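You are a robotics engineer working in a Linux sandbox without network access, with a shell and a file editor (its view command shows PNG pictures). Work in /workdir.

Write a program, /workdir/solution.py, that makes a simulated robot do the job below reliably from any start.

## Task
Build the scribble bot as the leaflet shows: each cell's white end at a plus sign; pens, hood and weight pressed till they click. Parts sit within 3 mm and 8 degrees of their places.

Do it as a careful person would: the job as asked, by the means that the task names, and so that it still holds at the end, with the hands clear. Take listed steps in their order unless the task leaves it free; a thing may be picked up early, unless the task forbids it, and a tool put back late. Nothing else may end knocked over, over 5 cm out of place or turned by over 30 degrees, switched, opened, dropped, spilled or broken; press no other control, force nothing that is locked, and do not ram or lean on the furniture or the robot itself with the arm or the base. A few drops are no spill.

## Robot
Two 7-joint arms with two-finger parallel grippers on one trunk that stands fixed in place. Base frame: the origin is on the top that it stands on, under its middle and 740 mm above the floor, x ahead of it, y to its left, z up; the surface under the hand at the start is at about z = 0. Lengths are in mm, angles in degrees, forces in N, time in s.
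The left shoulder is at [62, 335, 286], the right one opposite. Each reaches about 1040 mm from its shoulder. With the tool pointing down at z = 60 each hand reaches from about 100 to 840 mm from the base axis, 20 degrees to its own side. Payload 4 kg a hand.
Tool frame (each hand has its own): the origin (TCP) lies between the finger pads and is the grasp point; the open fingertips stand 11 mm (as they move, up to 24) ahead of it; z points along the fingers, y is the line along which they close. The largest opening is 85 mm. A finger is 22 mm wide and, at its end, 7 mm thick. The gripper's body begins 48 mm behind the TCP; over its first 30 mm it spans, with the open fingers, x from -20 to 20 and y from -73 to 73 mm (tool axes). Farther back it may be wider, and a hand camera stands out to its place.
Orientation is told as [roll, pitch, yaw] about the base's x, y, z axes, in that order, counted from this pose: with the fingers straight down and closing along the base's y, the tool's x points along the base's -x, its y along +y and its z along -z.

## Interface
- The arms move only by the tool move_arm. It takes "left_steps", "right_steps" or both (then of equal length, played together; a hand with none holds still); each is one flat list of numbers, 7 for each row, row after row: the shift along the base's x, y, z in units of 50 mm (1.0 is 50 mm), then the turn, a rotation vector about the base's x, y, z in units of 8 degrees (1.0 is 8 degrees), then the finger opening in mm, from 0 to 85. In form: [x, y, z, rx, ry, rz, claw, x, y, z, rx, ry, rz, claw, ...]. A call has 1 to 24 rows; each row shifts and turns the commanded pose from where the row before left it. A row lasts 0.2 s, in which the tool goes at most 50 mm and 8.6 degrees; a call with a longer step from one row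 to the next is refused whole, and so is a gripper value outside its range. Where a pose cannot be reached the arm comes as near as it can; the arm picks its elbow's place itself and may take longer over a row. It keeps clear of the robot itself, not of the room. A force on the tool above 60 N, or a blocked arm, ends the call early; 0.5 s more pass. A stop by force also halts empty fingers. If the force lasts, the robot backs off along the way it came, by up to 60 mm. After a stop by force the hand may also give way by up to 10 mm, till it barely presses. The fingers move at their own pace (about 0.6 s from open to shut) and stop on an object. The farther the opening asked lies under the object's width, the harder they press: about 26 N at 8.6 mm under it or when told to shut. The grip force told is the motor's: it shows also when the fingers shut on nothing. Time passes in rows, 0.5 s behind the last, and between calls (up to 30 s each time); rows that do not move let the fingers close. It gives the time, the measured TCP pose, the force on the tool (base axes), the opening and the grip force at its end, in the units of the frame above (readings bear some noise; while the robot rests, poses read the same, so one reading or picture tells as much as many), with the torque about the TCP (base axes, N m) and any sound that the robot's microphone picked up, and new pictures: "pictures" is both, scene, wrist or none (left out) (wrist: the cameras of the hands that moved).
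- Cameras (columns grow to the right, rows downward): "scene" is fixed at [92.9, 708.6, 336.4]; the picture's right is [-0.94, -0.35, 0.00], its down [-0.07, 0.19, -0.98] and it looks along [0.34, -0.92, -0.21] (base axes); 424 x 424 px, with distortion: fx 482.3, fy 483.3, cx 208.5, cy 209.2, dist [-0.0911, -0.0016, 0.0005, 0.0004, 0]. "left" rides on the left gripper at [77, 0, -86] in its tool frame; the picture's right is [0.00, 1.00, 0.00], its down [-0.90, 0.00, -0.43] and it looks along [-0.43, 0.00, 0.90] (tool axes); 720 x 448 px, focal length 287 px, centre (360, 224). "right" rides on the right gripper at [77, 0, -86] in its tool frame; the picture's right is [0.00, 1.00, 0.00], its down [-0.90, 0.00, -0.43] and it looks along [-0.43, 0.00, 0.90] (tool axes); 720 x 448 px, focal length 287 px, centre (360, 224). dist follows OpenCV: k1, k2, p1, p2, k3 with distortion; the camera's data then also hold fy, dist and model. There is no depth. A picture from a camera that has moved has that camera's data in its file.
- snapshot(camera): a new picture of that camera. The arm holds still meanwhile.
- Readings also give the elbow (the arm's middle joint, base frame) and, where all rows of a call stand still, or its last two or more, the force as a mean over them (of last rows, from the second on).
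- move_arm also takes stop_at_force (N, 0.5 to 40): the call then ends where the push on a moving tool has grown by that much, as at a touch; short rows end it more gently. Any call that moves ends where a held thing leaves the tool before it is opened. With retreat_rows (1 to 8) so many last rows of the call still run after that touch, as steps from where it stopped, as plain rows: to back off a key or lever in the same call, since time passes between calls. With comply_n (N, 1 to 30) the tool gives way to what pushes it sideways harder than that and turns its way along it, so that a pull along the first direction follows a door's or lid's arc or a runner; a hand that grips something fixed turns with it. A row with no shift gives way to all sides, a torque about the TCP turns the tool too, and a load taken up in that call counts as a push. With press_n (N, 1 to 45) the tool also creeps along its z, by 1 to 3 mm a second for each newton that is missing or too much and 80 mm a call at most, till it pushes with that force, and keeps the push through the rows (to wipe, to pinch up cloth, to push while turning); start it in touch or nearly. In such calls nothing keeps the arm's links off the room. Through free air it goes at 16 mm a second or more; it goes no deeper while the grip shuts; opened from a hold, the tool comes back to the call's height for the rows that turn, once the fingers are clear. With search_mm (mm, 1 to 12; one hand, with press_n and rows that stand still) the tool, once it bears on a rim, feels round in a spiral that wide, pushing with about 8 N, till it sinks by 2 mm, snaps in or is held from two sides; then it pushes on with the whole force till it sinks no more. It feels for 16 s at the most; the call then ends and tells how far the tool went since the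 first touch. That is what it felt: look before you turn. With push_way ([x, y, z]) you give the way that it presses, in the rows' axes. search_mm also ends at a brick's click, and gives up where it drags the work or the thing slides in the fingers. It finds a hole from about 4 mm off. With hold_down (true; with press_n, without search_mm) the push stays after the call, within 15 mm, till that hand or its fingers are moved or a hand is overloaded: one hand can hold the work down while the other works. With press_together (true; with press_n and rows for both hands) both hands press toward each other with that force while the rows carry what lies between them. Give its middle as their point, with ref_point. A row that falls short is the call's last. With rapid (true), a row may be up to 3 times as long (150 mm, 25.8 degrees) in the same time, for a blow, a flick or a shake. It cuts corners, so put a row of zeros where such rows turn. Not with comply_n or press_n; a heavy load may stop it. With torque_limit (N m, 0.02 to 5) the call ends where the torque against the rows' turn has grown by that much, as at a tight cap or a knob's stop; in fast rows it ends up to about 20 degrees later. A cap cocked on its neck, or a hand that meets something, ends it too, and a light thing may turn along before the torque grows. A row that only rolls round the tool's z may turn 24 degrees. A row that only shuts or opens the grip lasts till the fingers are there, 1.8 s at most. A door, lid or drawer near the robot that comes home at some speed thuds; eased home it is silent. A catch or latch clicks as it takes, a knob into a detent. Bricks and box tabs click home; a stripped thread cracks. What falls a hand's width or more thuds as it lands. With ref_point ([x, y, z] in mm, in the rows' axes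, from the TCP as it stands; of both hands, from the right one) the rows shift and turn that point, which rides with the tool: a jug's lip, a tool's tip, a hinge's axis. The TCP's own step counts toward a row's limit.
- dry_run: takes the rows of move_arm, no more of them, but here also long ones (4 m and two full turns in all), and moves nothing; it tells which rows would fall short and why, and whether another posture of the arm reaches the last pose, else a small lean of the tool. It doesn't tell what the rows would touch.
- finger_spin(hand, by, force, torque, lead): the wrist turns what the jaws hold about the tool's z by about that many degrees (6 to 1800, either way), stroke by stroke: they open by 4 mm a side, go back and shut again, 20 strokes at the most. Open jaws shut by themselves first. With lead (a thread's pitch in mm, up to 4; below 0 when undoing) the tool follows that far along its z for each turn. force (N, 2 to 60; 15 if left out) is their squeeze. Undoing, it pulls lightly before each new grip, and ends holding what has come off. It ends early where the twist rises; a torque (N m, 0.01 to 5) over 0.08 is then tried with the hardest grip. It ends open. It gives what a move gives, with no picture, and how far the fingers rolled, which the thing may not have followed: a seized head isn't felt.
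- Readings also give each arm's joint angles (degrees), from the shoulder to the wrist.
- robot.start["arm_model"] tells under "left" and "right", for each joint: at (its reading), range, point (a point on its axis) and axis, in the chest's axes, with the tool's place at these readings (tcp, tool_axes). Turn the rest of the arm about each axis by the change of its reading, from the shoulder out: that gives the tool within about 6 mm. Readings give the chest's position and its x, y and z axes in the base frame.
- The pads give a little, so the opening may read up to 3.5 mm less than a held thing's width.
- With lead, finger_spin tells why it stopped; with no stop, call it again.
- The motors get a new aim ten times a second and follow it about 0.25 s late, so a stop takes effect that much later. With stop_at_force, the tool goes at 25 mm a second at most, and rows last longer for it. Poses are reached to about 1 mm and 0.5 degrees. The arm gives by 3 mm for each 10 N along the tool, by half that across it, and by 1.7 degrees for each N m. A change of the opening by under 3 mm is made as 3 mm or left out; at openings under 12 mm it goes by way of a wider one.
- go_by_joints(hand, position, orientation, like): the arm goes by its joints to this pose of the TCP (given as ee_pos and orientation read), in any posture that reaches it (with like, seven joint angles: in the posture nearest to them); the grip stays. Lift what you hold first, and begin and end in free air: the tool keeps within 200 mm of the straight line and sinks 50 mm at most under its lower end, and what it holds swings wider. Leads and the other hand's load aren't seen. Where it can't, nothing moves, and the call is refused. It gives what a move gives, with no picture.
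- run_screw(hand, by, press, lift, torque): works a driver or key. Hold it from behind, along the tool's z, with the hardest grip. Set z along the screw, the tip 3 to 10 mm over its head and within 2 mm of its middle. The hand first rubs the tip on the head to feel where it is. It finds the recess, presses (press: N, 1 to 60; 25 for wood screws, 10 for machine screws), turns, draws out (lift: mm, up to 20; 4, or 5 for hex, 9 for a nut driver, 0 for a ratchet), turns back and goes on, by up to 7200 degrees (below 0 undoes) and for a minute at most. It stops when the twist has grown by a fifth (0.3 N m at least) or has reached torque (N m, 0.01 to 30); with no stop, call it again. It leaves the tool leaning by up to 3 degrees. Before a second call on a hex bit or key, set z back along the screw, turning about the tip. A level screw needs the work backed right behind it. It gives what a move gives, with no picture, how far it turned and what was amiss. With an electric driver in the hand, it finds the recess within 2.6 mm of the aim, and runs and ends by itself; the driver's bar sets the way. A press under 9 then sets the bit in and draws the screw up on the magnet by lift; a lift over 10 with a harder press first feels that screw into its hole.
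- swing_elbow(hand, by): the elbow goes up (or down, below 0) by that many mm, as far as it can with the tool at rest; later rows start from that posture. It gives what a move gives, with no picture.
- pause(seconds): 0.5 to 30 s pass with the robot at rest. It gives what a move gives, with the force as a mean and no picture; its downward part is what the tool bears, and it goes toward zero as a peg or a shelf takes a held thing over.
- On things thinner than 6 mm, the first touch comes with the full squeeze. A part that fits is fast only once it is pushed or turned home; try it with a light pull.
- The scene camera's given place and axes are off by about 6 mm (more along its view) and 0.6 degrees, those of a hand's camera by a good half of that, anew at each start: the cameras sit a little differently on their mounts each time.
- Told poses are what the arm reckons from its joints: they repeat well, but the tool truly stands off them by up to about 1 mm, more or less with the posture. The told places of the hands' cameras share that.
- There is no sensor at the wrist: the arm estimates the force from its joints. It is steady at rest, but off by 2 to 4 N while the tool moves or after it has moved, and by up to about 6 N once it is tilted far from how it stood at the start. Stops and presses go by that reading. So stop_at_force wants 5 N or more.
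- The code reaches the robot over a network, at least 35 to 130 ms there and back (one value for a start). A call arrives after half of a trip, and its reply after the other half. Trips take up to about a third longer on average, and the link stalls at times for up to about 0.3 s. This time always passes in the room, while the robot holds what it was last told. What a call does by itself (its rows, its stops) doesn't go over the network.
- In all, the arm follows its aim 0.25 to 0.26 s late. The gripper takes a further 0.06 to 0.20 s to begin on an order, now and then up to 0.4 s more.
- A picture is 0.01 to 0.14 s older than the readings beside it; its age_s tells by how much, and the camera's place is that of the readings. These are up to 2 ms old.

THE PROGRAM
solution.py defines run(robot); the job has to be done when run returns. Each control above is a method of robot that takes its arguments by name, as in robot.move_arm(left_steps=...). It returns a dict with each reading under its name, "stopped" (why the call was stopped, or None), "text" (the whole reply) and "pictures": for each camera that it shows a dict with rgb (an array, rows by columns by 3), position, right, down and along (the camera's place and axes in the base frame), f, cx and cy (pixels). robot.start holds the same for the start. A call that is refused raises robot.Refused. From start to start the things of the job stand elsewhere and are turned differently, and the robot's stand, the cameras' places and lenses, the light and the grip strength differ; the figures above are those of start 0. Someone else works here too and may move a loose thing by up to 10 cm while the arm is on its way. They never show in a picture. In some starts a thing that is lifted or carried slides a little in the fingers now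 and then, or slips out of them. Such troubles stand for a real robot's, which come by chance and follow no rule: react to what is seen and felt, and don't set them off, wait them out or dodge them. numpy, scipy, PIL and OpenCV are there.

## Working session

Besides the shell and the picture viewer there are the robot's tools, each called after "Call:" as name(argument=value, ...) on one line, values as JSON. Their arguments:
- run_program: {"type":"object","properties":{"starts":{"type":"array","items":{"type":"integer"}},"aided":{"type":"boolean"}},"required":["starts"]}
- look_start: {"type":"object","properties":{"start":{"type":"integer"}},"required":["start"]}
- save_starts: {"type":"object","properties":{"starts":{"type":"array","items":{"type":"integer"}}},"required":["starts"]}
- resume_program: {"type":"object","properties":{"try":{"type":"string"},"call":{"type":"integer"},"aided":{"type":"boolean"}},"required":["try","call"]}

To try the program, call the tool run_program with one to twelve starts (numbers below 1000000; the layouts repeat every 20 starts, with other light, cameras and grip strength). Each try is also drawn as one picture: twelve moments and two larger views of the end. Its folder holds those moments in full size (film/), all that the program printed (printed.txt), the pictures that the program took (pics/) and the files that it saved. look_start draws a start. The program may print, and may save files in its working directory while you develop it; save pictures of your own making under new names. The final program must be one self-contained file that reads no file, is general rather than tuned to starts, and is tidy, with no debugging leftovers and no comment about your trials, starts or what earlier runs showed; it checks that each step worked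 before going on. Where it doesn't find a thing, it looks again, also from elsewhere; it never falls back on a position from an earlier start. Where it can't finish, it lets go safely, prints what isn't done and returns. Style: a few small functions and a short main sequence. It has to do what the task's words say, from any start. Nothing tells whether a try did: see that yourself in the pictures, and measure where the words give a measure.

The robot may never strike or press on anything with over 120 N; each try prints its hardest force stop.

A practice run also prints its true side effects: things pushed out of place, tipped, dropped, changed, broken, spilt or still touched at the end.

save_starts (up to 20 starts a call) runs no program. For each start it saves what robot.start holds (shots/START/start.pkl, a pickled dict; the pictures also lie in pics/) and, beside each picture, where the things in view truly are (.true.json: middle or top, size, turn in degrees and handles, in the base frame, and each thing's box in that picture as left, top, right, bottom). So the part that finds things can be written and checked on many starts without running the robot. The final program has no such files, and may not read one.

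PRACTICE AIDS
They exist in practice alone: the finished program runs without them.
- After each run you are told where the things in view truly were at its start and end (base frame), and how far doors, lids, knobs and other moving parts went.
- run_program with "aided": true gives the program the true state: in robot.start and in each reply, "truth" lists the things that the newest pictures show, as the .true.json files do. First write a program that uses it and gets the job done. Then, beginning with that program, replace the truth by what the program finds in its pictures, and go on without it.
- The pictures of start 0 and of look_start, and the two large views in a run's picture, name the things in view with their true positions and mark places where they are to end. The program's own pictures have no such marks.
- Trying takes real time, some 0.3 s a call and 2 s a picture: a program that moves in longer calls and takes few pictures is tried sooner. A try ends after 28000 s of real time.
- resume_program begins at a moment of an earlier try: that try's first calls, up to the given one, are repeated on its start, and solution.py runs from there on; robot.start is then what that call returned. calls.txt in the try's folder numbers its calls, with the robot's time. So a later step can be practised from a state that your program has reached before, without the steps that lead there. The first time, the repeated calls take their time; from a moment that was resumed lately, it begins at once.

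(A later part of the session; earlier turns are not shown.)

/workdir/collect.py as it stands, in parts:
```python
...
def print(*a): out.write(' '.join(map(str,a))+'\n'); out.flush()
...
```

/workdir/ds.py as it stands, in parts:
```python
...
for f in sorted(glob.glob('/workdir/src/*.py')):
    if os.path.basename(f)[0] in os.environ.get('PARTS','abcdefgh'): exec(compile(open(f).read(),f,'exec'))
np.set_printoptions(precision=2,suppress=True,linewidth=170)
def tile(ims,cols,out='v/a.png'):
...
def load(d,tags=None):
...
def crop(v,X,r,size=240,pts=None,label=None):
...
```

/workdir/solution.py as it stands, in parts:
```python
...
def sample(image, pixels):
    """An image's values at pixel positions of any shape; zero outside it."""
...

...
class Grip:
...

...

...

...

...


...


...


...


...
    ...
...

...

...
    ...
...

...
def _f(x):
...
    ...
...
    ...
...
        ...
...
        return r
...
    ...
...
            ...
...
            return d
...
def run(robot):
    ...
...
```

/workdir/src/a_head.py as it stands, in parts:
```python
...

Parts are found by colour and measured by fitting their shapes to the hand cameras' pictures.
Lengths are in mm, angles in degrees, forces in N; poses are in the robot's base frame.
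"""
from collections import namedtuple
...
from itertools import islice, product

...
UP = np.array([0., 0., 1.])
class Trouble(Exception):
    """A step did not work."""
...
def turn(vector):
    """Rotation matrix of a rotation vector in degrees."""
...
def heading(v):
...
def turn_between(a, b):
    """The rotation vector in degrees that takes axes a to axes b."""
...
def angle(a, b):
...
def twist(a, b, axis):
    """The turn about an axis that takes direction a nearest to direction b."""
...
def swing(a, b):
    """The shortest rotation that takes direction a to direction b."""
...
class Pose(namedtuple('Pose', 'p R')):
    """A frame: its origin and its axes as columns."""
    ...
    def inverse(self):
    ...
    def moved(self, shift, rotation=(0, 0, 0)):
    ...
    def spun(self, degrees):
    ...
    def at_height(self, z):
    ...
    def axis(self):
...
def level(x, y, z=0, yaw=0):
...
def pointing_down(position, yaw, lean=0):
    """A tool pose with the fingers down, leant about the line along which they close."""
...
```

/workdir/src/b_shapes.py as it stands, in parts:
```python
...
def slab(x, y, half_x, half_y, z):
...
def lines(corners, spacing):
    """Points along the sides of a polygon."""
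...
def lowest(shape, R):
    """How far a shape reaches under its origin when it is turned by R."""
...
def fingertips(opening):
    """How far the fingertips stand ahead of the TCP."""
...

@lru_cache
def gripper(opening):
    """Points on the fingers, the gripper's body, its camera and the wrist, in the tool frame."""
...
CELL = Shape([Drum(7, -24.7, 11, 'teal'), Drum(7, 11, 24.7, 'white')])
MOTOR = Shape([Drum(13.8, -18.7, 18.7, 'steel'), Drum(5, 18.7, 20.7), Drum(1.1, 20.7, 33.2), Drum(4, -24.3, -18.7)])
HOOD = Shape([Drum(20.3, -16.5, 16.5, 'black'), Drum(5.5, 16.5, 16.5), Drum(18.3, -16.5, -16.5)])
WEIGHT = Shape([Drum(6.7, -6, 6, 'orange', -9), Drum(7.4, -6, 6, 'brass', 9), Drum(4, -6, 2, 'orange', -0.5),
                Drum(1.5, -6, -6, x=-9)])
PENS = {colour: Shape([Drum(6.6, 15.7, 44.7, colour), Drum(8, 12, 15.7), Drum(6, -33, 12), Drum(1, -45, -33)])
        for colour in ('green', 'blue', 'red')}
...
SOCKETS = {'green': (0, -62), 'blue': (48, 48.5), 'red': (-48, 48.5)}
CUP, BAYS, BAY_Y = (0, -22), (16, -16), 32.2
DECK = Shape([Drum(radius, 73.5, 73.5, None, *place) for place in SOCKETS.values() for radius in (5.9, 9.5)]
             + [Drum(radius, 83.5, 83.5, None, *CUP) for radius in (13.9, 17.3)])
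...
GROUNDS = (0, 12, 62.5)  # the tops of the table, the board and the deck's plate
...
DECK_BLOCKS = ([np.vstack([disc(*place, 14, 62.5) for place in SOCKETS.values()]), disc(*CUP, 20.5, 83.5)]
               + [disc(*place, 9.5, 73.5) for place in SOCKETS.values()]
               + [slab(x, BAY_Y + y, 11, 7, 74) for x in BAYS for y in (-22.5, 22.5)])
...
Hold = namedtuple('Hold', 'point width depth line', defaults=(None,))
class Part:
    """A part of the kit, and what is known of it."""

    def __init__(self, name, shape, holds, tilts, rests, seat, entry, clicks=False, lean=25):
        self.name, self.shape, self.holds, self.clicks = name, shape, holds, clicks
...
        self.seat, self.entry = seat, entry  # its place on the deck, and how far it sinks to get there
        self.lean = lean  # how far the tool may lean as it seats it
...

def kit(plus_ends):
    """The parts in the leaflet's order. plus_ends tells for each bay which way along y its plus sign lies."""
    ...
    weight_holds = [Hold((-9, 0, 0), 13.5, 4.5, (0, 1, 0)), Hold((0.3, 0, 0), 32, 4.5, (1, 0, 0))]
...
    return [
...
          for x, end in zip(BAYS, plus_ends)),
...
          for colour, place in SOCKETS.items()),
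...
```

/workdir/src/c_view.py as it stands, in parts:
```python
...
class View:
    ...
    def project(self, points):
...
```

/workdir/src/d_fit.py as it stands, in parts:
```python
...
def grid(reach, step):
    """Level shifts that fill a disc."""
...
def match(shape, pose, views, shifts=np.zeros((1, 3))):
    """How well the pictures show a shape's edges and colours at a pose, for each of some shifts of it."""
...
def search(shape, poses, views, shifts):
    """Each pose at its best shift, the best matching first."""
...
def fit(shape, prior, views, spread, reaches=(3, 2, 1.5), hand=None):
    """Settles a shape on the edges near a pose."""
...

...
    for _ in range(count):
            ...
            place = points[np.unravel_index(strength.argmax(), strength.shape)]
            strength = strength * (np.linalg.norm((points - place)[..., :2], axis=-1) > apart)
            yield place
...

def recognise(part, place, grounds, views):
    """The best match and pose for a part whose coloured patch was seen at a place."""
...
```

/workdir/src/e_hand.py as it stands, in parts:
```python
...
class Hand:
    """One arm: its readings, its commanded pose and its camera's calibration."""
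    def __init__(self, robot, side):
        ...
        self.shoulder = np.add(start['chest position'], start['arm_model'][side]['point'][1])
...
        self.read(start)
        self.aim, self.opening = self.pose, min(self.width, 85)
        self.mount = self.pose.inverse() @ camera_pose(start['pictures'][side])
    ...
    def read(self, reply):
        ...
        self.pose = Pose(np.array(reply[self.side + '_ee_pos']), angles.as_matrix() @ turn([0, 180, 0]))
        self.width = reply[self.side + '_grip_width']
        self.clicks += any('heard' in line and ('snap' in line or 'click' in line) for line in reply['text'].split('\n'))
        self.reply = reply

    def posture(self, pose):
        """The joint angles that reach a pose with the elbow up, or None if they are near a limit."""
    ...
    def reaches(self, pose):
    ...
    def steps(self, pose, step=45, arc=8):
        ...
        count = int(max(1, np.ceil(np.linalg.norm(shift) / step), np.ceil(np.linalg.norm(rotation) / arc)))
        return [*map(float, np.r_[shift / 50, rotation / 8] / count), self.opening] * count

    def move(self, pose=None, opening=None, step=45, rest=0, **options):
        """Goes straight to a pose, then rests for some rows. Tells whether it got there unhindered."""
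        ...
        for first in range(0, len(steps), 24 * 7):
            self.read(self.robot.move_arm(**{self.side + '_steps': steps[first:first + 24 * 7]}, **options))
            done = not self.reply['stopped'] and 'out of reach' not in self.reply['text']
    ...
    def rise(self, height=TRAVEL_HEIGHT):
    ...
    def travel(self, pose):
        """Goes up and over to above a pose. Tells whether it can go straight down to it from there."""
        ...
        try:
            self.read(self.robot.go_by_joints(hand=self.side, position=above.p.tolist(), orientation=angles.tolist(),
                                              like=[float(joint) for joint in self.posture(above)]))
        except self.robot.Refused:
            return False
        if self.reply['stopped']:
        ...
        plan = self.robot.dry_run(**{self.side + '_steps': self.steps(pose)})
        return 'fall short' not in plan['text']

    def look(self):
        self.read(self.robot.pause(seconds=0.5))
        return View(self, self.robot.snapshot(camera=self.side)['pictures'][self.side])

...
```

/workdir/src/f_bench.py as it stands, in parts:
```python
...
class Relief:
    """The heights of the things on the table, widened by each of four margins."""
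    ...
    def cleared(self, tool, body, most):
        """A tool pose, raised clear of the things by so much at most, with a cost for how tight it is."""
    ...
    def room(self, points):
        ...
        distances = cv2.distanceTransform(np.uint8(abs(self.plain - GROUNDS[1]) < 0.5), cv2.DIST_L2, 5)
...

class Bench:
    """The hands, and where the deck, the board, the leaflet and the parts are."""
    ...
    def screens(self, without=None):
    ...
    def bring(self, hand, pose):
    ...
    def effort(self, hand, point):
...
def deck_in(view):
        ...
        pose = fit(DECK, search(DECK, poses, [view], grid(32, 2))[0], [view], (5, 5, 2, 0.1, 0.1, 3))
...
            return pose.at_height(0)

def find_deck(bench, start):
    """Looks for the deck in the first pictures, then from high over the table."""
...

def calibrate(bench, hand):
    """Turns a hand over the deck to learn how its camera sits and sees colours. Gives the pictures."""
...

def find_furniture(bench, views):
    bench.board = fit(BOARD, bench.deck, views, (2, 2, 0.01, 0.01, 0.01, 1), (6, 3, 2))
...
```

```bash
cd /workdir && python3 - <<'E'
import re
def sub(f,a,b):
    s=open(f).read(); assert s.count(a)==1,(f,a,s.count(a)); open(f,'w').write(s.replace(a,b))
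sub('src/a_head.py',"from collections import namedtuple\n","from collections import namedtuple\nfrom copy import copy\n")
sub('src/e_hand.py',"""        except self.robot.Refused as e:
            print('REFUSED', self.side, above.p, e)
""","""        except self.robot.Refused:
""")
sub('src/e_hand.py',"""        self.read(start)
""","""        self.clicks = 0  # how many it has heard
        self.read(start)
""")
sub('src/e_hand.py',"""        self.reply = reply
""","""        self.clicks += any('heard' in line and ('snap' in line or 'click' in line) for line in reply['text'].split('\\n'))
        self.reply = reply
""")
sub('src/f_bench.py',"if match(DECK, pose, [view])[0] > 0.3:","if match(DECK, pose, [view])[0] > 0.55:")
sub('src/f_bench.py',"return sample(distances, points[:, :2] + self.ORIGIN)","return sample(distances, points[..., :2] + self.ORIGIN)")
sub('src/b_shapes.py',"""        self.tilts = tilts  # how it may rest: turns about its x
""","""        self.tilts = tilts  # how it may be found: turns about its x
        self.rests = rests  # those in which it may be set down
""")
sub('src/b_shapes.py',"holds, tilts, seat, entry, clicks=False","holds, tilts, rests, seat, entry, clicks=False")
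s=open('src/b_shapes.py').read()
s=s[:s.index("    return [\n        *(Part('cell'")]+'''    pen_holds = [Hold((0, 0, 32), 13.5, 11)]
    return [
        *(Part('cell', CELL, cell_holds, (0, 90, 180), (90,), level(x, BAY_Y, 69).moved(0, (-90 * end, 0, 0)), 14, lean=9)
          for x, end in zip(BAYS, plus_ends)),
        Part('motor', MOTOR, [Hold((0, 0, 10), 27.6, 8)], (0, 25, 90), (0, 90), level(*CUP, 86.8), 21),
        Part('hood', HOOD, [Hold((0, 0, 4), 40.6, 10)], (0, 25, 90, 180), (0, 90), level(*CUP, 92.5), 44, True),
        *(Part(colour + ' pen', PENS[colour], pen_holds, (0, 90), (90,), level(*place, 59), 60, True, 50)
          for colour, place in SOCKETS.items()),
        Part('weight', WEIGHT, weight_holds, (0, 90, 180, 270), (0, 90, 270), level(CUP[0], CUP[1] - 9, 118, -90), 8, True)]


'''
open('src/b_shapes.py','w').write(s)
E
cat > src/g_plan.py <<'E'
# ---------------------------------------------------------------- planning grips

Goal = namedtuple('Goal', 'cost pose is_seat')
PICK_PLAY, SEAT_PLAY = 9, 5  # how much wider than the part the fingers stand


class Grip:
    """A part in a hand, or as it will be held."""

    def __init__(self, hand, part, hold, tool):
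        self.hand, self.part, self.hold = hand, part, hold
        self.held = tool.inverse() @ part.pose  # the part's pose in the tool frame

    def tool(self, pose):
        """The tool pose that brings the part to a pose. A lying roller is rolled so that the tool is over it."""
        if self.part.round and abs(pose.axis[2]) < 0.5:
            pose = pose.spun(twist(pose.R @ self.held.R[2], -UP, pose.axis))
        return pose @ self.held.inverse()

    def firm(self):
        return abs(self.hand.width - self.hold.width) < 3.5

    def pose(self):
        return self.hand.pose @ self.held


def grips(bench, part, relief):
    """The ways to take a part where it is, each with its cost."""
    for hold in part.holds:
        body, along = gripper(hold.width + PICK_PLAY), part.pose.R @ (hold.line or UP)
        for yaw, lean in product(range(0, 360, 15), range(-45, 46, 15)):
            R = pointing_down(UP, yaw, lean).R
            line = along * (along @ R[:, 1]) if hold.line else R[:, 1] - along * (along @ R[:, 1])
            if angle(line, R[:, 1]) < 8:
                R = swing(R[:, 1], line) @ R
                tool = Pose(part.pose(hold.point) + R @ [6 * R[2, 0], 0, hold.depth - fingertips(hold.width)], R)
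                cost, tool = relief.cleared(tool, body, 0.6 * hold.depth)
                cost += 0.4 * abs(lean) + 30 * part.holds.index(hold)
                yield from ((cost + bench.effort(hand, tool.p) / 2, Grip(hand, part, hold, tool))
                            for hand in bench.hands if cost < np.inf and hand.reaches(tool))


def seat_goals(bench, part):
    seat = bench.deck @ part.seat
    return [Goal(0, seat.spun(spin), True) for spin in (range(0, 360, 15) if part.round and seat.axis[2] > 0.5 else [0])]


def board_goals(bench, part, relief):
    """Poses on free spots of the board: the nearer a part stands as it will in its seat, the better."""
    points = table_grid(bench.board, (-90, 90), (-280, 280), GROUNDS[1])
    room = relief.room(points)
    for place, tilt, yaw in product(peaks(room * (room > 30), points, 3, 70), part.rests, range(0, 360, 30)):
        R = turn(UP * yaw) @ turn([tilt, 0, 0])
        cost = 150 + 150 * abs(R[2, 2] - part.seat.R[2, 2]) - relief.room(place) / 2
        yield Goal(cost, Pose(place + UP * lowest(part.shape, R), R), False)


def best_plan(ways, goals, relief, attempt=0):
    """The cheapest grip and goal that go together, or None. Later attempts vary the choice."""
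    chance, options = np.random.default_rng(attempt), []
    for (cost, grip), goal in product(ways, goals):
        tool = grip.tool(goal.pose)
        tilt = np.degrees(np.arccos(np.clip(-tool.axis[2], -1, 1)))
        if tilt < (grip.part.lean if goal.is_seat else 50) and abs(tool.R[2, 1]) < 0.2:
            options.append((cost + goal.cost + 0.8 * tilt + 4 * attempt * chance.random(), grip, goal, tool))
    least, best = np.inf, None
    for cost, grip, goal, tool in sorted(options, key=lambda option: option[0]):
        if cost < least:
            play, lift = (SEAT_PLAY, 1.5) if goal.is_seat else (PICK_PLAY, 10)
            extra, raised = relief.cleared(tool, gripper(grip.hold.width + play), lift)
            if cost + extra < least and grip.hand.reaches(tool):
                least, best = cost + extra, (grip, goal._replace(pose=raised @ grip.held))
    return best


E
cat > src/h_steps.py <<'E'
# ---------------------------------------------------------------- the steps

def pick(bench, grip):
    """Takes a part, after a last look at it. Tells whether the hand has it."""
    hand, part = grip.hand, grip.part
    tool = part.pose @ grip.held.inverse()
    hand.move(opening=grip.hold.width + PICK_PLAY, rest=1)
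    if not (bench.bring(hand, tool) and hand.move(tool.moved(UP * 50))):
        return False
    views = [hand.look()]
    pose = fit(part.shape, search(part.shape, [part.pose], views, grid(5, 1))[0], views, (2, 2, 0.01, 0.01, 0.01, 3))
    if match(part.shape, pose, views)[0] < FOUND:
        return False
    tool = pose @ grip.held.inverse()
    if hand.move(tool.moved(UP * 35)) and hand.move(tool, step=5, stop_at_force=8):
        hand.move(opening=0, rest=1)
        grip.held = hand.pose.inverse() @ pose
        if grip.firm():
            hand.rise()
            return grip.firm()
    return False


def measure_held(grip, view):
    """Measures how a part sits in the fingers, where it may have slid or swung."""
    view, shape, point = copy(view), grip.part.shape, np.array(grip.hold.point)
    view.tool = level(0, 0)
    held = grip.held.moved([0, -grip.held(point)[1], 0])
    pivot = Pose(held(point), np.eye(3))
    swung = [pivot.moved(0, (0, by, 0)) @ pivot.inverse() @ held for by in range(-40, 41, 4)]
    slid = search(shape, swung, [view], grid(14, 1)[:, [0, 2, 1]])[0]
    fits = fit(shape, held, [view], (2, 0.3, 0.5, 0.5, 3, 3)), fit(shape, slid, [view], (2, 0.3, 2, 0.5, 3, 3))
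    grip.held = fits[int(match(shape, fits[1], [view])[0] > match(shape, fits[0], [view])[0] + 0.1)]


def measure_deck(bench, views):
    """Measures the deck again: it has some play on its stand."""
    for view in views:
        view.screens += bench.screens()
    bench.deck = fit(DECK, bench.deck, views, (1.5, 1.5, 0.01, 0.01, 0.01, 1), (4, 2, 1.5))
    for part in bench.parts:
        if part.seated:
            part.pose = bench.deck @ part.seat


def line_up(bench, grip, goal, clearance):
    """Brings a held part over its goal and measures both. Gives the tool pose that puts it there, or None."""
    hand, relative = grip.hand, bench.deck.inverse() @ goal.pose
    for height in (clearance + 70, clearance + 12):
        if not (hand.move(grip.tool(bench.deck @ relative).moved(UP * height)) and grip.firm()):
            return None
        view = hand.look()
        measure_held(grip, view)
        if goal.is_seat:
            view.screens.append((grip.part.shape, grip.pose()))
            measure_deck(bench, [view])
    return grip.tool(bench.deck @ relative)


def press(hand, force, **options):
    hand.move(rest=4, press_n=force, push_way=[0, 0, -1], **options)


def insert(bench, grip, goal):
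    """Lowers a held part into its seat and presses it home. Tells whether it went in."""
    hand, part, clicks = grip.hand, grip.part, grip.hand.clicks
    tool = line_up(bench, grip, goal, part.entry)
    if not (tool and hand.move(tool.moved(UP * (part.entry + 4)))):
        return False
    hand.move(tool.moved(-4 * UP), step=5, stop_at_force=6)
    press(hand, 8)
    if 4 < hand.pose.p[2] - tool.p[2] < part.entry + 3 and grip.firm():
        press(hand, 10, search_mm=4)
    if hand.pose.p[2] - tool.p[2] > 4 or not grip.firm():
        return False
    for force in (22, 28, 35):
        if part.clicks and hand.clicks == clicks:
            press(hand, force)
    return not part.clicks or hand.clicks > clicks


def set_down(bench, grip, goal):
    """Lowers a held part onto the board. Tells whether it got there."""
    tool = line_up(bench, grip, goal, 0)
    if tool:
        grip.hand.move(tool.moved(-UP), step=5, stop_at_force=6)
    return bool(tool)


def let_go(grip, play):
    grip.hand.move(opening=grip.hold.width + play, rest=1)
    grip.hand.rise()


def deliver(bench, grip):
    """Puts a held part into its seat, or else down on the board. Tells whether it went into its seat."""
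    hand, part, relief = grip.hand, grip.part, bench.relief(grip.part)
    for attempt in range(5):
        goals = seat_goals(bench, part) * (attempt < 3) + list(board_goals(bench, part, relief))
        _, goal = best_plan([(0, grip)], goals, relief, attempt) or (None, None)
        if goal and hand.travel(grip.tool(goal.pose)) and (insert if goal.is_seat else set_down)(bench, grip, goal):
            part.pose = grip.pose()
            let_go(grip, SEAT_PLAY if goal.is_seat else PICK_PLAY)
            return goal.is_seat
        if not grip.firm():
            part.pose = grip.pose().at_height(30)
            return False
        hand.rise()
    raise Trouble(f'no place was found for the {part.name}')


def in_seat(bench, part, views):
    """Tells whether some pictures show a part in its seat."""
    seat = bench.deck @ part.seat
    for view in views:
        view.screens = bench.screens(part)
    pose = fit(part.shape, seat, views, (2, 2, 2, 4, 4, 6), (4, 2, 1.5))
    error = angle(pose.axis, seat.axis) if part.round else np.linalg.norm(turn_between(pose.R, seat.R))
    return match(part.shape, pose, views)[0] > FOUND and np.linalg.norm(pose.p - seat.p) < 3 and error < 8


def install(bench, part):
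    """Fetches a part and seats it; one that lies badly is first turned on the board."""
    for attempt in range(10):
        locate(bench, part, attempt)
        relief = bench.relief(part)
        goals = seat_goals(bench, part) + list(board_goals(bench, part, relief))
        grip, _ = best_plan(list(grips(bench, part, relief)), goals, relief, attempt) or (None, None)
        if grip and not pick(bench, grip):
            let_go(grip, PICK_PLAY)
        elif grip and deliver(bench, grip):
            part.seated = in_seat(bench, part, bench.look_at(part.pose.p, around(2, 30), (190,)))
            if part.seated:
                return
    raise Trouble(f'the {part.name} could not be seated')


def prepare(bench, start):
    """Finds the deck, calibrates the cameras on it and takes stock of the table."""
    find_deck(bench, start)
    views = [view for hand in bench.hands for view in calibrate(bench, hand)]
    bench.board = bench.deck
    bench.parts = kit(plus_ends(bench, views))
    views = survey(bench)
    find_furniture(bench, views)
    for part in bench.parts:
        update(bench, part, views)


def run(robot):
    bench = Bench(robot)
    try:
        prepare(bench, robot.start)
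        for part in bench.parts:
            install(bench, part)
        print('The scribble bot is built.')
    except Trouble as trouble:
        print(f'Stopped: {trouble}. Not done:', ', '.join(part.name for part in bench.parts if not part.seated))
    for hand in bench.hands:
        hand.rise(380)
E
python3 - <<'E'
def sub(f,a,b):
    s=open(f).read(); assert s.count(a)==1,(f,a,s.count(a)); open(f,'w').write(s.replace(a,b))
sub('/workdir/src/d_fit.py','''def peaks(strength, points, count):
    """The points at the highest peaks of a map, at least 25 mm apart."""''','''def peaks(strength, points, count, apart=25):
    """The points at the highest peaks of a map."""''')
sub('/workdir/src/d_fit.py',"axis=-1) > 25)","axis=-1) > apart)")
sub('/workdir/src/b_shapes.py',"def gripper(opening):","@lru_cache\ndef gripper(opening):")
sub('/workdir/src/a_head.py',"from itertools","from functools import lru_cache\nfrom itertools")
sub('/workdir/ds.py',"'abcdefg'","'abcdefgh'")
E
cat > src/z_debug.py <<'E'


# ================= DEBUG (not in final)
import pickle, time, traceback, re
np.set_printoptions(precision=1, suppress=True, linewidth=200)
_D = dict(out=None, log=[], tag='start', depth=0, bench=None, robot=None, truth={}, t=0, ev=[])
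def _f(x):
    if isinstance(x, Pose): return f'<{x.p} ax{np.round(x.axis*100).astype(int)} hx{heading(x.R[:,0]):.0f}>'
    if isinstance(x, Part): return x.name
    if isinstance(x, Hand): return x.side
    if isinstance(x, Grip): return f'G({x.hand.side} {x.part.name} w{x.hold.width} held{_f(x.held)})'
    if isinstance(x, Goal): return f'Goal({"seat" if x.is_seat else "board"} {x.cost:.0f} {_f(x.pose)})'
    if isinstance(x, View): return f'v{getattr(x,"no","?")}'
    if isinstance(x, (Bench, Relief, Shape, dict)): return ''
    if isinstance(x, (list, tuple)): return '[' + ' '.join(map(_f, x[:8])) + ']'
    if isinstance(x, (float, np.floating)): return f'{x:.2f}'
    return str(x)
def _log(*a):
    _D['out'].write(f"{_D['t']:6.1f} " + ' ' * _D['depth'] + ' '.join(map(_f, a)) + '\n'); _D['out'].flush()
def _tr(part, near=None):
    key = {'green pen': 'green felt', 'blue pen': 'blue felt', 'red pen': 'red felt', 'motor': 'shaker'}.get(part.name, part.name)
    T = [t for t in _D['truth'] if key in t['name']]
    if not T or near is None: return ''
    t = min(T, key=lambda t: np.linalg.norm(t['centre'] - near.p))
    c = near.p + (near.axis * 4.4 if key == 'shaker' else 0)
    return f"TRUTH{t['centre']} yaw{t.get('yaw')} tilt{t.get('tilt')} err{c - t['centre']}"
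def _wrap(name, after=None, quiet=False):
    f = globals()[name]
    def g(*a, **k):
        old = _D['tag']; _D['tag'] = name; t0 = time.process_time()
        if not quiet: _log(name, *a)
        _D['depth'] += 1
        try: r = f(*a, **k)
        finally: _D['depth'] -= 1; _D['tag'] = old
        _log(name, '->', r, after(r, *a) if after else '', f'({time.process_time()-t0:.1f}s)')
        if r is False and name != 'update': _D['ev'].append(f"{name}:{[_f(x.part if isinstance(x,Grip) else x) for x in a if isinstance(x,(Part,Grip))][0]}@{_D['t']:.0f}")
        return r
    globals()[name] = g
for _n in ('find_deck', 'plus_ends', 'survey', 'locate', 'pick', 'insert', 'set_down', 'deliver', 'install', 'line_up'): _wrap(_n)
_wrap('calibrate', lambda r, b, h: f'{_f(b.deck)} lens {np.round(h.lens,2).tolist()} tone {np.round(h.board_tone,2).tolist()}')
_wrap('find_furniture', lambda r, b, v: f'{_f(b.board)} {_f(b.leaflet)}', True)
_wrap('update', lambda r, b, p, v: f'{p.name} {_f(p.pose)} {_tr(p, p.pose)}')
_wrap('recognise', None, True)
_wrap('best_plan', None, True)
_wrap('measure_held', lambda r, g, v: f'{_f(g.held)} m{match(g.part.shape, g.pose(), [v])[0]:.2f} {_tr(g.part, g.pose())}', True)
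_wrap('measure_deck', lambda r, b, v: f'{_f(b.deck)} yaw{heading(b.deck.R[:,0]):.1f} m{match(DECK, b.deck, v)[0]:.2f}', True)
def _seat(r, b, p, v):
    seat = b.deck @ p.seat; pose = fit(p.shape, seat, v, (2, 2, 2, 4, 4, 6), (4, 2, 1.5))
    return f'{p.name} d{pose.p - seat.p} rot{turn_between(seat.R, pose.R)} m{match(p.shape, pose, v)[0]:.2f} {_tr(p, pose)}'
_wrap('in_seat', _seat)
_look = Hand.look
def _look2(s):
    v = _look(s); v.no = len(_D['log']); file = f"v{v.no:03d}.png"; pic = _D['pic']
    cv2.imwrite(file, pic['rgb'][..., ::-1])
    _D['log'].append(dict(pic={k: x for k, x in pic.items() if k != 'rgb'}, side=s.side, pose=tuple(s.pose), width=s.width, mount=tuple(s.mount), truth=_D['truth'], tag=_D['tag'], file=file, hand=s, t=_D['t']))
    _log('look', v, s.side, s.pose); return v
Hand.look = _look2
class _Robot:
    def __init__(s, r): s.r = r; s.start = r.start; s.Refused = r.Refused; s.n = 0
    def __getattr__(s, name):
        def call(**k):
            s.n += 1
            try: d = getattr(s.r, name)(**k)
            except s.r.Refused as e: _log('REFUSED', name, str(e)[:200]); _D['ev'].append('refused'); raise
            _D['t'] = d.get('t', _D['t'])
            if name == 'snapshot': _D['pic'] = d['pictures'][k['camera']]; _D['truth'] = d.get('truth') or []
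            side = k.get('hand') or ('left' if 'left_steps' in k else 'right')
            extra = ' | '.join(l for l in d['text'].split('\n') if l and not l.startswith(('left_', 'right_', 'chest', 't:', 'pictures', 'stops so far')))
            extra = re.sub(r'stopped in row \d+ \(\w+ hand\): the force on the tool changed by as much[^|]*', 'TOUCH', extra)
            if name in ('move_arm', 'go_by_joints'):
                opt = {a: b for a, b in k.items() if a in ('press_n', 'search_mm', 'stop_at_force')}
                _log(f'#{s.n}', name[0], side[0], np.array(d[side + '_ee_pos']), 'F', np.array(d[side + '_wrist_force']), 'w', d[side + '_grip_width'], str(opt or ''), extra[:260])
                if re.search('heard: (?!snap)|limit|blocked|left the|reach', extra): _D['ev'].append(f"{_D['t']:.0f}:{extra[:60]}")
            elif name == 'dry_run' and 'fall short' in d['text']: _log(f'#{s.n} dry', extra[:200])
            return d
        return call
_run = run
def run(robot):
    _D.update(out=open('out.txt', 'w'), log=[], depth=0, t=0, ev=[], truth=[]); t0 = time.process_time()
    try: _run(_Robot(robot))
    except Exception: print(traceback.format_exc()[-900:])
    for l in _D['log']: h = l.pop('hand'); l['lens'] = h.lens; l['tone'] = h.board_tone
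    pickle.dump(_D['log'], open('log.pkl', 'wb'))
    print(f"t={_D['t']:.0f} cpu={time.process_time()-t0:.0f} views={len(_D['log'])}", _D['ev'][:14])
E
cat > build.sh <<'E'
#!/bin/bash
# build.sh [final]
cd /workdir; if [ "$1" = final ]; then cat src/[a-y]_*.py > solution.py; else cat src/[a-z]_*.py > solution.py; fi
python3 -c "import ast;ast.parse(open('solution.py').read())" && wc -l solution.py
E
chmod +x build.sh; ./build.sh; python3 -c "
import pickle; s=pickle.load(open('shots/0/start.pkl','rb')); print(s.keys())"
```

```text
1077 solution.py
dict_keys(['stopped', 'text', 't', 'left_ee_pos', 'left_orientation', 'left_wrist_force', 'left_wrist_torque', 'left_grip_width', 'left_grip_force', 'left_joint angles', 'left_elbow', 'right_ee_pos', 'right_orientation', 'right_wrist_force', 'right_wrist_torque', 'right_grip_width', 'right_grip_force', 'right_joint angles', 'right_elbow', 'chest position', 'chest axes', 'pictures', 'arm_model'])
```

```bash
cd /workdir && cat tab.py | head -20; cat > t12.py <<'E'
from ds import *
import json
def truths(s):
    T={}
    for f in glob.glob(f'shots/{s}/**/*.true.json',recursive=True):
        j=json.load(open(f)); j=j if isinstance(j,list) else j.get('things') or list(j.values())[0]
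        for t in j: T[t['name'],tuple(t.get('centre',[0]))]=t
    return list(T.values())
if __name__=='__main__':
    for t in truths(7): print(t)
E
python3 t12.py | cut -c1-250
```

```text
import json,pickle,numpy as np
for s in range(20):
    d=pickle.load(open(f'shots/{s}/start.pkl','rb'))
    print('==',s,d['left_ee_pos'],d['left_orientation'],d['right_ee_pos'],d['right_orientation'],'scene',d['pictures']['scene']['position'], d['pictures']['left']['f'],d['pictures']['right']['f'],d['pictures']['left'].get('dist'),d['pictures']['left']['rgb'].shape)
    seen={}
    for c in ['left','right','scene']:
        for t in json.load(open(f'shots/{s}/pics/000_{c}.true.json'))['things']:
            seen[(t['name'],tuple(t['centre']))]=t
    for k,t in sorted(seen.items()):
        print('   ',t['name'],t['centre'],t.get('size'),t.get('yaw'),t.get('tilt'),t.get('foot_top_z'), {a:b for a,b in t.items() if a not in('name','centre','size','yaw','tilt','foot_top_z','box','corners','own_corners','top_z','neck','lies_open')} or '')
{'name': 'round cell', 'centre': [240.0, 317.0, 19.0], 'size': [50.0, 14.0, 14.0], 'yaw': 131.0, 'tilt': 0, 'foot_top_z': [12.0, 26.0]}
{'name': 'round cell', 'centre': [212.0, 240.0, 19.0], 'size': [50.0, 14.0, 14.0], 'yaw': -162.0, 'tilt': 0, 'foot_top_z': [12.0, 26.0]}
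{'name': 'shaker motor', 'centre': [464.0, -144.0, 41.0], 'size': [28.0, 28.0, 57.0], 'yaw': 37.0, 'tilt': 0, 'foot_top_z': [12.0, 70.0]}
{'name': 'red felt pen', 'centre': [385.0, 315.0, 57.0], 'size': [16.0, 16.0, 90.0], 'yaw': -90.0, 'tilt': 0, 'foot_top_z': [12.0, 102.0], 'box': [256, 58, 281, 77]}
{'name': 'blue felt pen', 'centre': [385.0, 260.0, 57.0], 'size': [16.0, 16.0, 90.0], 'yaw': -90.0, 'tilt': 0, 'foot_top_z': [12.0, 102.0], 'box': [199, 58, 232, 77]}
{'name': 'green felt pen', 'centre': [385.0, 205.0, 57.0], 'size': [16.0, 16.0, 90.0], 'yaw': -90.0, 'tilt': 0, 'foot_top_z': [12.0, 102.0], 'box': [141, 59, 183, 77]}
{'name': 'motor hood', 'centre': [145.0, -145.0, 20.0], 'size': [41.0, 41.0, 33.0], 'yaw': -90.0, 'tilt': 90, 'foot_top_z': [-5.0, 45.0]}
{'name': 'wobble weight', 'centre': [270.0, -239.0, 18.0], 'size': [32.0, 15.0, 12.0], 'yaw': -117.0, 'tilt': 0, 'foot_top_z': [12.0, 24.0]}
{'name': 'bot deck', 'centre': [330.0, 43.0, 71.0], 'size': [136.0, 122.0, 27.0], 'yaw': -90.0, 'tilt': 0, 'foot_top_z': [57.0, 84.0], 'box': [0, 0, 88, 76]}
{'name': 'blue project board', 'centre': [330.0, 50.0, 31.0], 'size': [640.0, 300.0, 62.0], 'yaw': -90.0, 'tilt': 0, 'foot_top_z': [0.0, 63.0], 'box': [0, 0, 332, 150]}
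{'name': 'green club t-shirt', 'centre': [619.0, 460.0, 35.0], 'corners': [[511.0, 528.0, 4.0], [591.0, 360.0, 6.0], [721.0, 397.0, 8.0], [657.0, 545.0, 10.0]], 'top_z': 126.0, 'own_corners': [[538.0, 465.0, 2.0], [614.0, 483.0, 1.0], [635.0, 362.0, 
{'name': 'bot leaflet', 'centre': [607.0, 30.0, 133.0], 'size': [420.0, 193.0, 265.0], 'yaw': -90.0, 'tilt': 0, 'foot_top_z': [0.0, 265.0], 'box': [0, 169, 265, 419]}
```

```bash
cd /workdir && cat > t12.py <<'E'
from ds import *
import json
def truths(s):
    T={}
    for c in ['left','right','scene']:
        for t in json.load(open(f'shots/{s}/pics/000_{c}.true.json'))['things']: T[t['name'],tuple(t['centre'])]=t
    return list(T.values())
def world(s):
    st=pickle.load(open(f'shots/{s}/start.pkl','rb')); b=Bench(types.SimpleNamespace(start=st)); T=truths(s)
    g=lambda k:[t for t in T if k in t['name']]
    B=g('project board')[0]['centre']; b.deck=b.board=level(B[0],B[1]); L=g('leaflet'); b.leaflet=level(B[0]+178,L[0]['centre'][1] if L else B[1])
    cells=g('cell')
    for p in b.parts:
        t=(cells.pop() if cells else None) if p.name=='cell' else (g({'motor':'shaker'}.get(p.name,p.name.replace('pen','felt')))+[None])[0]
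        if not t: continue
        c=np.array(t['centre']); yaw=t['yaw']
        if p.name=='cell': R=turn(UP*yaw)@turn([0,90,0])
        elif p.name=='weight': R=turn(UP*yaw)@turn([t['tilt'],0,0])
        else: R=turn(UP*yaw)@turn([0,t['tilt'],0])
        if p.name=='motor': c=c-4.4*R[:,2]
        p.pose=Pose(c,R)
    return b
def simulate(b,p):
    o=[]
    for k in range(5):
        relief=b.relief(p); goals=seat_goals(b,p)+list(board_goals(b,p,relief)); W=list(grips(b,p,relief))
        r=best_plan(W,goals,relief,k)
        if not r: o.append(f'NONE({len(W)})'); break
        g,goal=r; t=p.pose@g.held.inverse(); u=g.tool(goal.pose)
        o.append(f"{g.hand.side[0]}{g.hold.width:.0f}:{angle(t.axis,-UP):.0f}>{angle(u.axis,-UP):.0f}"+('' if goal.is_seat else f"B{goal.pose.p[2]-12-lowest(p.shape,goal.pose.R):.0f}"))
        b.busy=g.hand
        if goal.is_seat: p.pose=goal.pose; p.seated=True; break
        p.pose=goal.pose.at_height(12+lowest(p.shape,goal.pose.R))
    return ','.join(o)
if __name__=='__main__':
  for s in range(20):
    b=world(s); t0=time.time()
    print(s,' '.join(f'{p.name[0]}[{simulate(b,p)}]' for p in b.parts if p.pose),'%.1fs'%(time.time()-t0))
E
python3 t12.py
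```

```text
0 c[l50:0>0B-0,l14:0>0] c[r14:0>0] m[r28:0>0] h[r41:0>0] g[l14:0>0] b[l14:0>0] r[l14:0>0] w[l14:0>0] 4.7s
1 c[r14:0>0] c[r14:0>0] m[l28:0>0] h[r41:0>0] g[l14:0>0] b[l14:0>0] r[l14:0>0] w[l14:0>0] 4.4s
2 c[r14:0>0] c[NONE(0)] m[r28:0>0] h[r41:0>0] g[l14:0>0] b[l14:0>0] r[l14:0>0] w[l14:0>0] 4.3s
3 c[r50:0>0B-0,r14:0>0] c[r14:15>15B-0,r14:0>0] m[r28:0>0] h[r41:0>0] g[l14:0>0] b[l14:0>0] r[l14:0>0] w[l14:0>0] 4.8s
4 c[r14:0>0] c[r14:0>0] m[r28:0>0] h[r41:15>15] g[l14:0>0] b[l14:0>0] r[l14:0>0] w[l32:0>0] 4.5s
5 c[r14:0>0] c[r14:0>0] m[l28:0>0] h[r41:0>0] g[l14:0>0] b[l14:0>0] r[l14:0>0] w[l14:0>0] 4.2s
6 c[r14:0>0] c[r14:15>15B-0,l14:0>0] m[l28:0>0] h[l41:0>0] g[l14:0>0] b[l14:0>0] r[l14:0>0] w[l14:0>0] 4.2s
7 c[r14:0>0] c[r14:15>15B-0,l14:0>0] m[r28:0>0] h[l41:0>0B-0,l41:0>0B-0,l41:0>0B-0,l41:0>0B-0,l41:45>45B-0] g[l14:0>0] b[l14:0>0] r[l14:0>0] w[l14:0>0] 5.5s
8 c[r14:0>0] c[r14:0>0] m[r28:0>0] h[r41:15>15] g[l14:0>0] b[l14:0>0] r[l14:0>0] w[l14:0>0] 4.1s
9 c[r14:0>0] c[r14:0>0] m[r28:0>0] h[r41:45>45B-0,r41:15>15] g[l14:0>0] b[l14:0>0] r[l14:0>0] w[l14:0>0] 4.6s
10 c[r14:0>0] c[l50:0>0B-0,l14:0>0] m[r28:0>0] h[r41:15>15] g[l14:0>0] b[l14:0>0] r[l14:0>0] w[l32:45>46B0,r32:45>45B8,l14:0>0] 5.3s
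11 c[r14:0>0] c[r14:0>0] m[r28:15>15B0,r28:15>15B0,r28:15>15B-0,l28:45>45B-0,l28:0>0] h[l41:0>0] g[l14:0>0] b[l14:0>0] r[l14:0>0] w[r14:0>0] 5.4s
12 c[r14:0>0] c[r14:0>0] m[r28:0>0] h[r41:0>0] g[l14:0>0] b[l14:0>0] r[l14:0>0] w[l14:0>0] 4.1s
13 c[r14:0>0] c[l14:0>0] m[l28:0>0] h[l41:0>0] g[l14:0>0] b[l14:0>0] r[l14:0>0] w[r14:0>0] 4.1s
14 c[NONE(0)] c[NONE(0)] m[l28:0>0] h[l41:15>15] g[l14:0>0] b[l14:0>0] r[l14:0>0] w[NONE(0)] 4.1s
15 c[l14:0>0] c[l50:30>0B-0,l14:0>0] m[l28:0>0] h[r41:0>0] g[r14:0>0] b[l14:0>0] r[l14:0>0] w[r32:15>15] 4.5s
16 c[l50:30>0B-0,l14:0>0] c[r14:15>15B-0,l14:0>0] m[r28:0>0] h[r41:15>8] g[l14:0>0] b[l14:0>0] r[l14:0>0] w[l32:0>0] 4.1s
17 c[r14:0>0] c[r14:0>0] m[r28:0>0] h[l41:0>0] g[l14:0>0] b[l14:0>0] r[l14:0>0] w[r32:15>14B-0,r32:15>15B-0,l32:45>45B8,l14:0>0] 5.7s
18 c[r14:0>0] c[r14:0>0] m[r28:0>0] h[r41:0>0] g[l14:0>0] b[l14:0>0] r[l14:0>0] w[l14:0>0] 4.1s
19 c[l50:15>0B-0,l14:0>0] c[r14:0>0] m[r28:0>0] h[l41:0>0] g[l14:0>0] b[l14:0>0] r[l14:0>0] w[l14:0>0] 4.4s
```

```bash
cd /workdir && cat > t13.py <<'E'
from t12 import *
ims=[]
for s in (2,14,10):
    b=world(s); print(s,b.board.p,[(p.name,(p.pose.p-b.board.p).tolist(),round(heading(p.pose.axis if p.name=='cell' else p.pose.R[:,0]))) for p in b.parts if p.pose and 'pen' not in p.name])
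    r=b.relief().plain; c=(b.board.p[:2]+Relief.ORIGIN).astype(int); ims.append(cv2.applyColorMap(np.clip(r[c[1]-340:c[1]+340,c[0]-220:c[0]+220]*2.2,0,255).astype('u1'),cv2.COLORMAP_TURBO))
tile(ims,3)
V,H,T=load(34,['cell','weight'])
ims=[]
for v in V:
    t=min([t for t in T if v.tag in t['name']],key=lambda t:np.linalg.norm(v.project(np.array(t['centre']))-[360,170])); ims.append(crop(v,t['centre'],110,330))
tile(ims,3,'v/b.png')
E
python3 t13.py
```

```text
2 [330.   0.   0.] [('cell', [-99.0, 190.0, 19.0], 121), ('cell', [90.0, 232.0, 19.0], -75), ('motor', [136.0, -119.0, 36.6], -151), ('hood', [126.0, -267.0, 29.0], -68), ('weight', [-126.0, -33.0, 18.0], 44)]
14 [280. -50.   0.] [('cell', [29.0, 247.0, 19.0], -86), ('cell', [93.0, 270.0, 19.0], -109), ('motor', [-20.0, -136.0, 36.6], 62), ('hood', [-130.0, -217.0, 29.0], 82), ('weight', [-75.0, 48.0, 18.0], 119)]
10 [330.   0.   0.] [('cell', [-73.0, 187.0, 19.0], 47), ('cell', [91.0, 275.0, 19.0], 104), ('motor', [97.0, -116.0, 36.6], 76), ('hood', [9.0, -273.0, 29.0], -99), ('weight', [-166.0, -160.0, 7.0], 105)]
```

View /workdir/v/a.png

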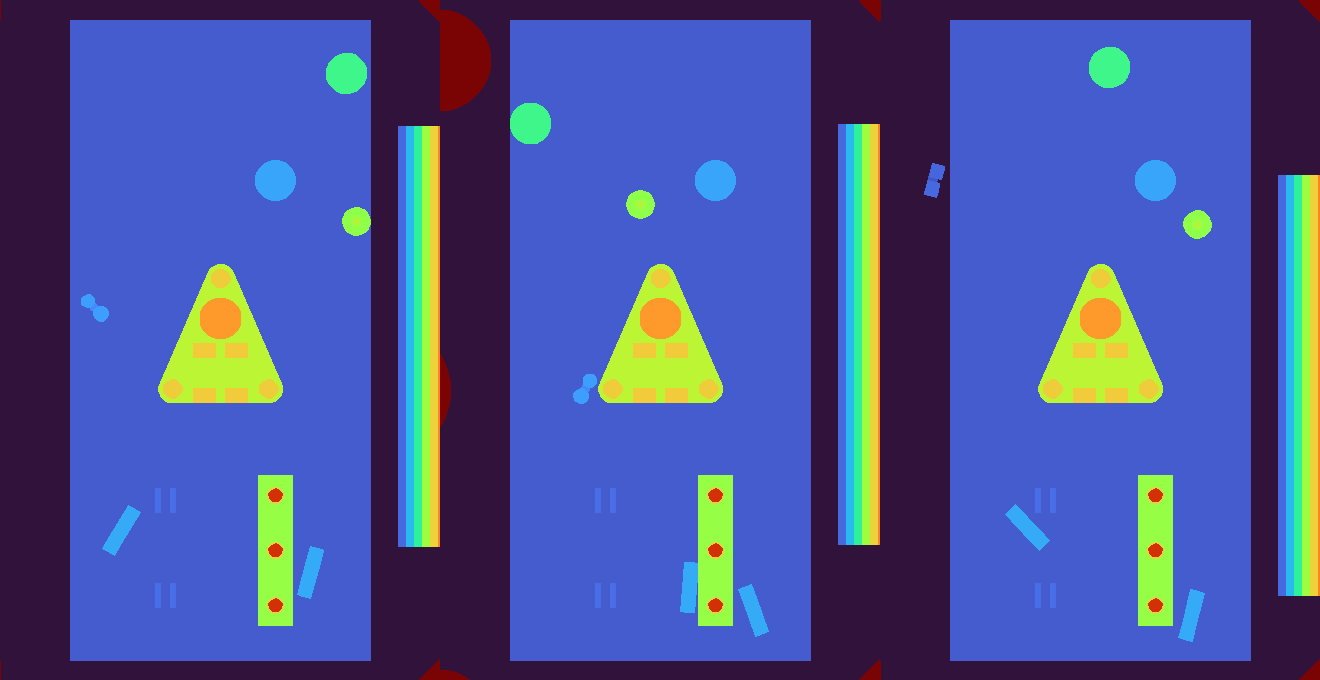

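View /workdir/v/b.png

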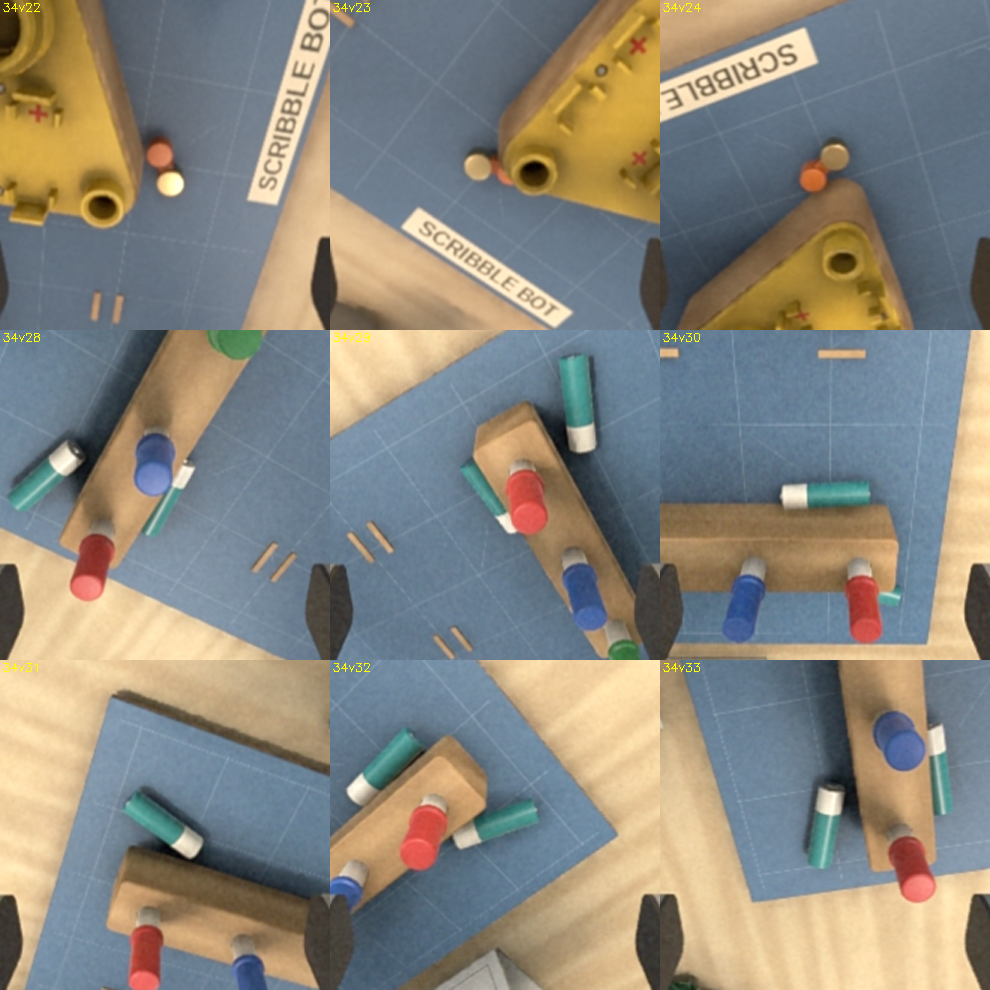

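```bash
cd /workdir && cat > t13.py <<'E'
from t12 import *
V,H,T=load(34,['cell','weight']); B=level(280,-50)
pts=np.vstack([lines(slab(55,210,15,75,z),3) for z in (12,54)])
st=DECK_BLOCKS[0]; hullp=cv2.convexHull(st[:,:2].astype('f4'))[:,0]; 
sp=np.vstack([lines(np.c_[hullp,0*hullp[:,0]+z],4) for z in (12,58)])
ims=[crop(v,B([55,240,35]),90,480,B(pts)) for v in (V[3],V[4],V[5],V[8])]+[crop(v,B([-50,40,35]),90,480,B(sp)) for v in (V[0],V[2])]
tile(ims,3)
E
python3 t13.py
```

```text
(no output)
```

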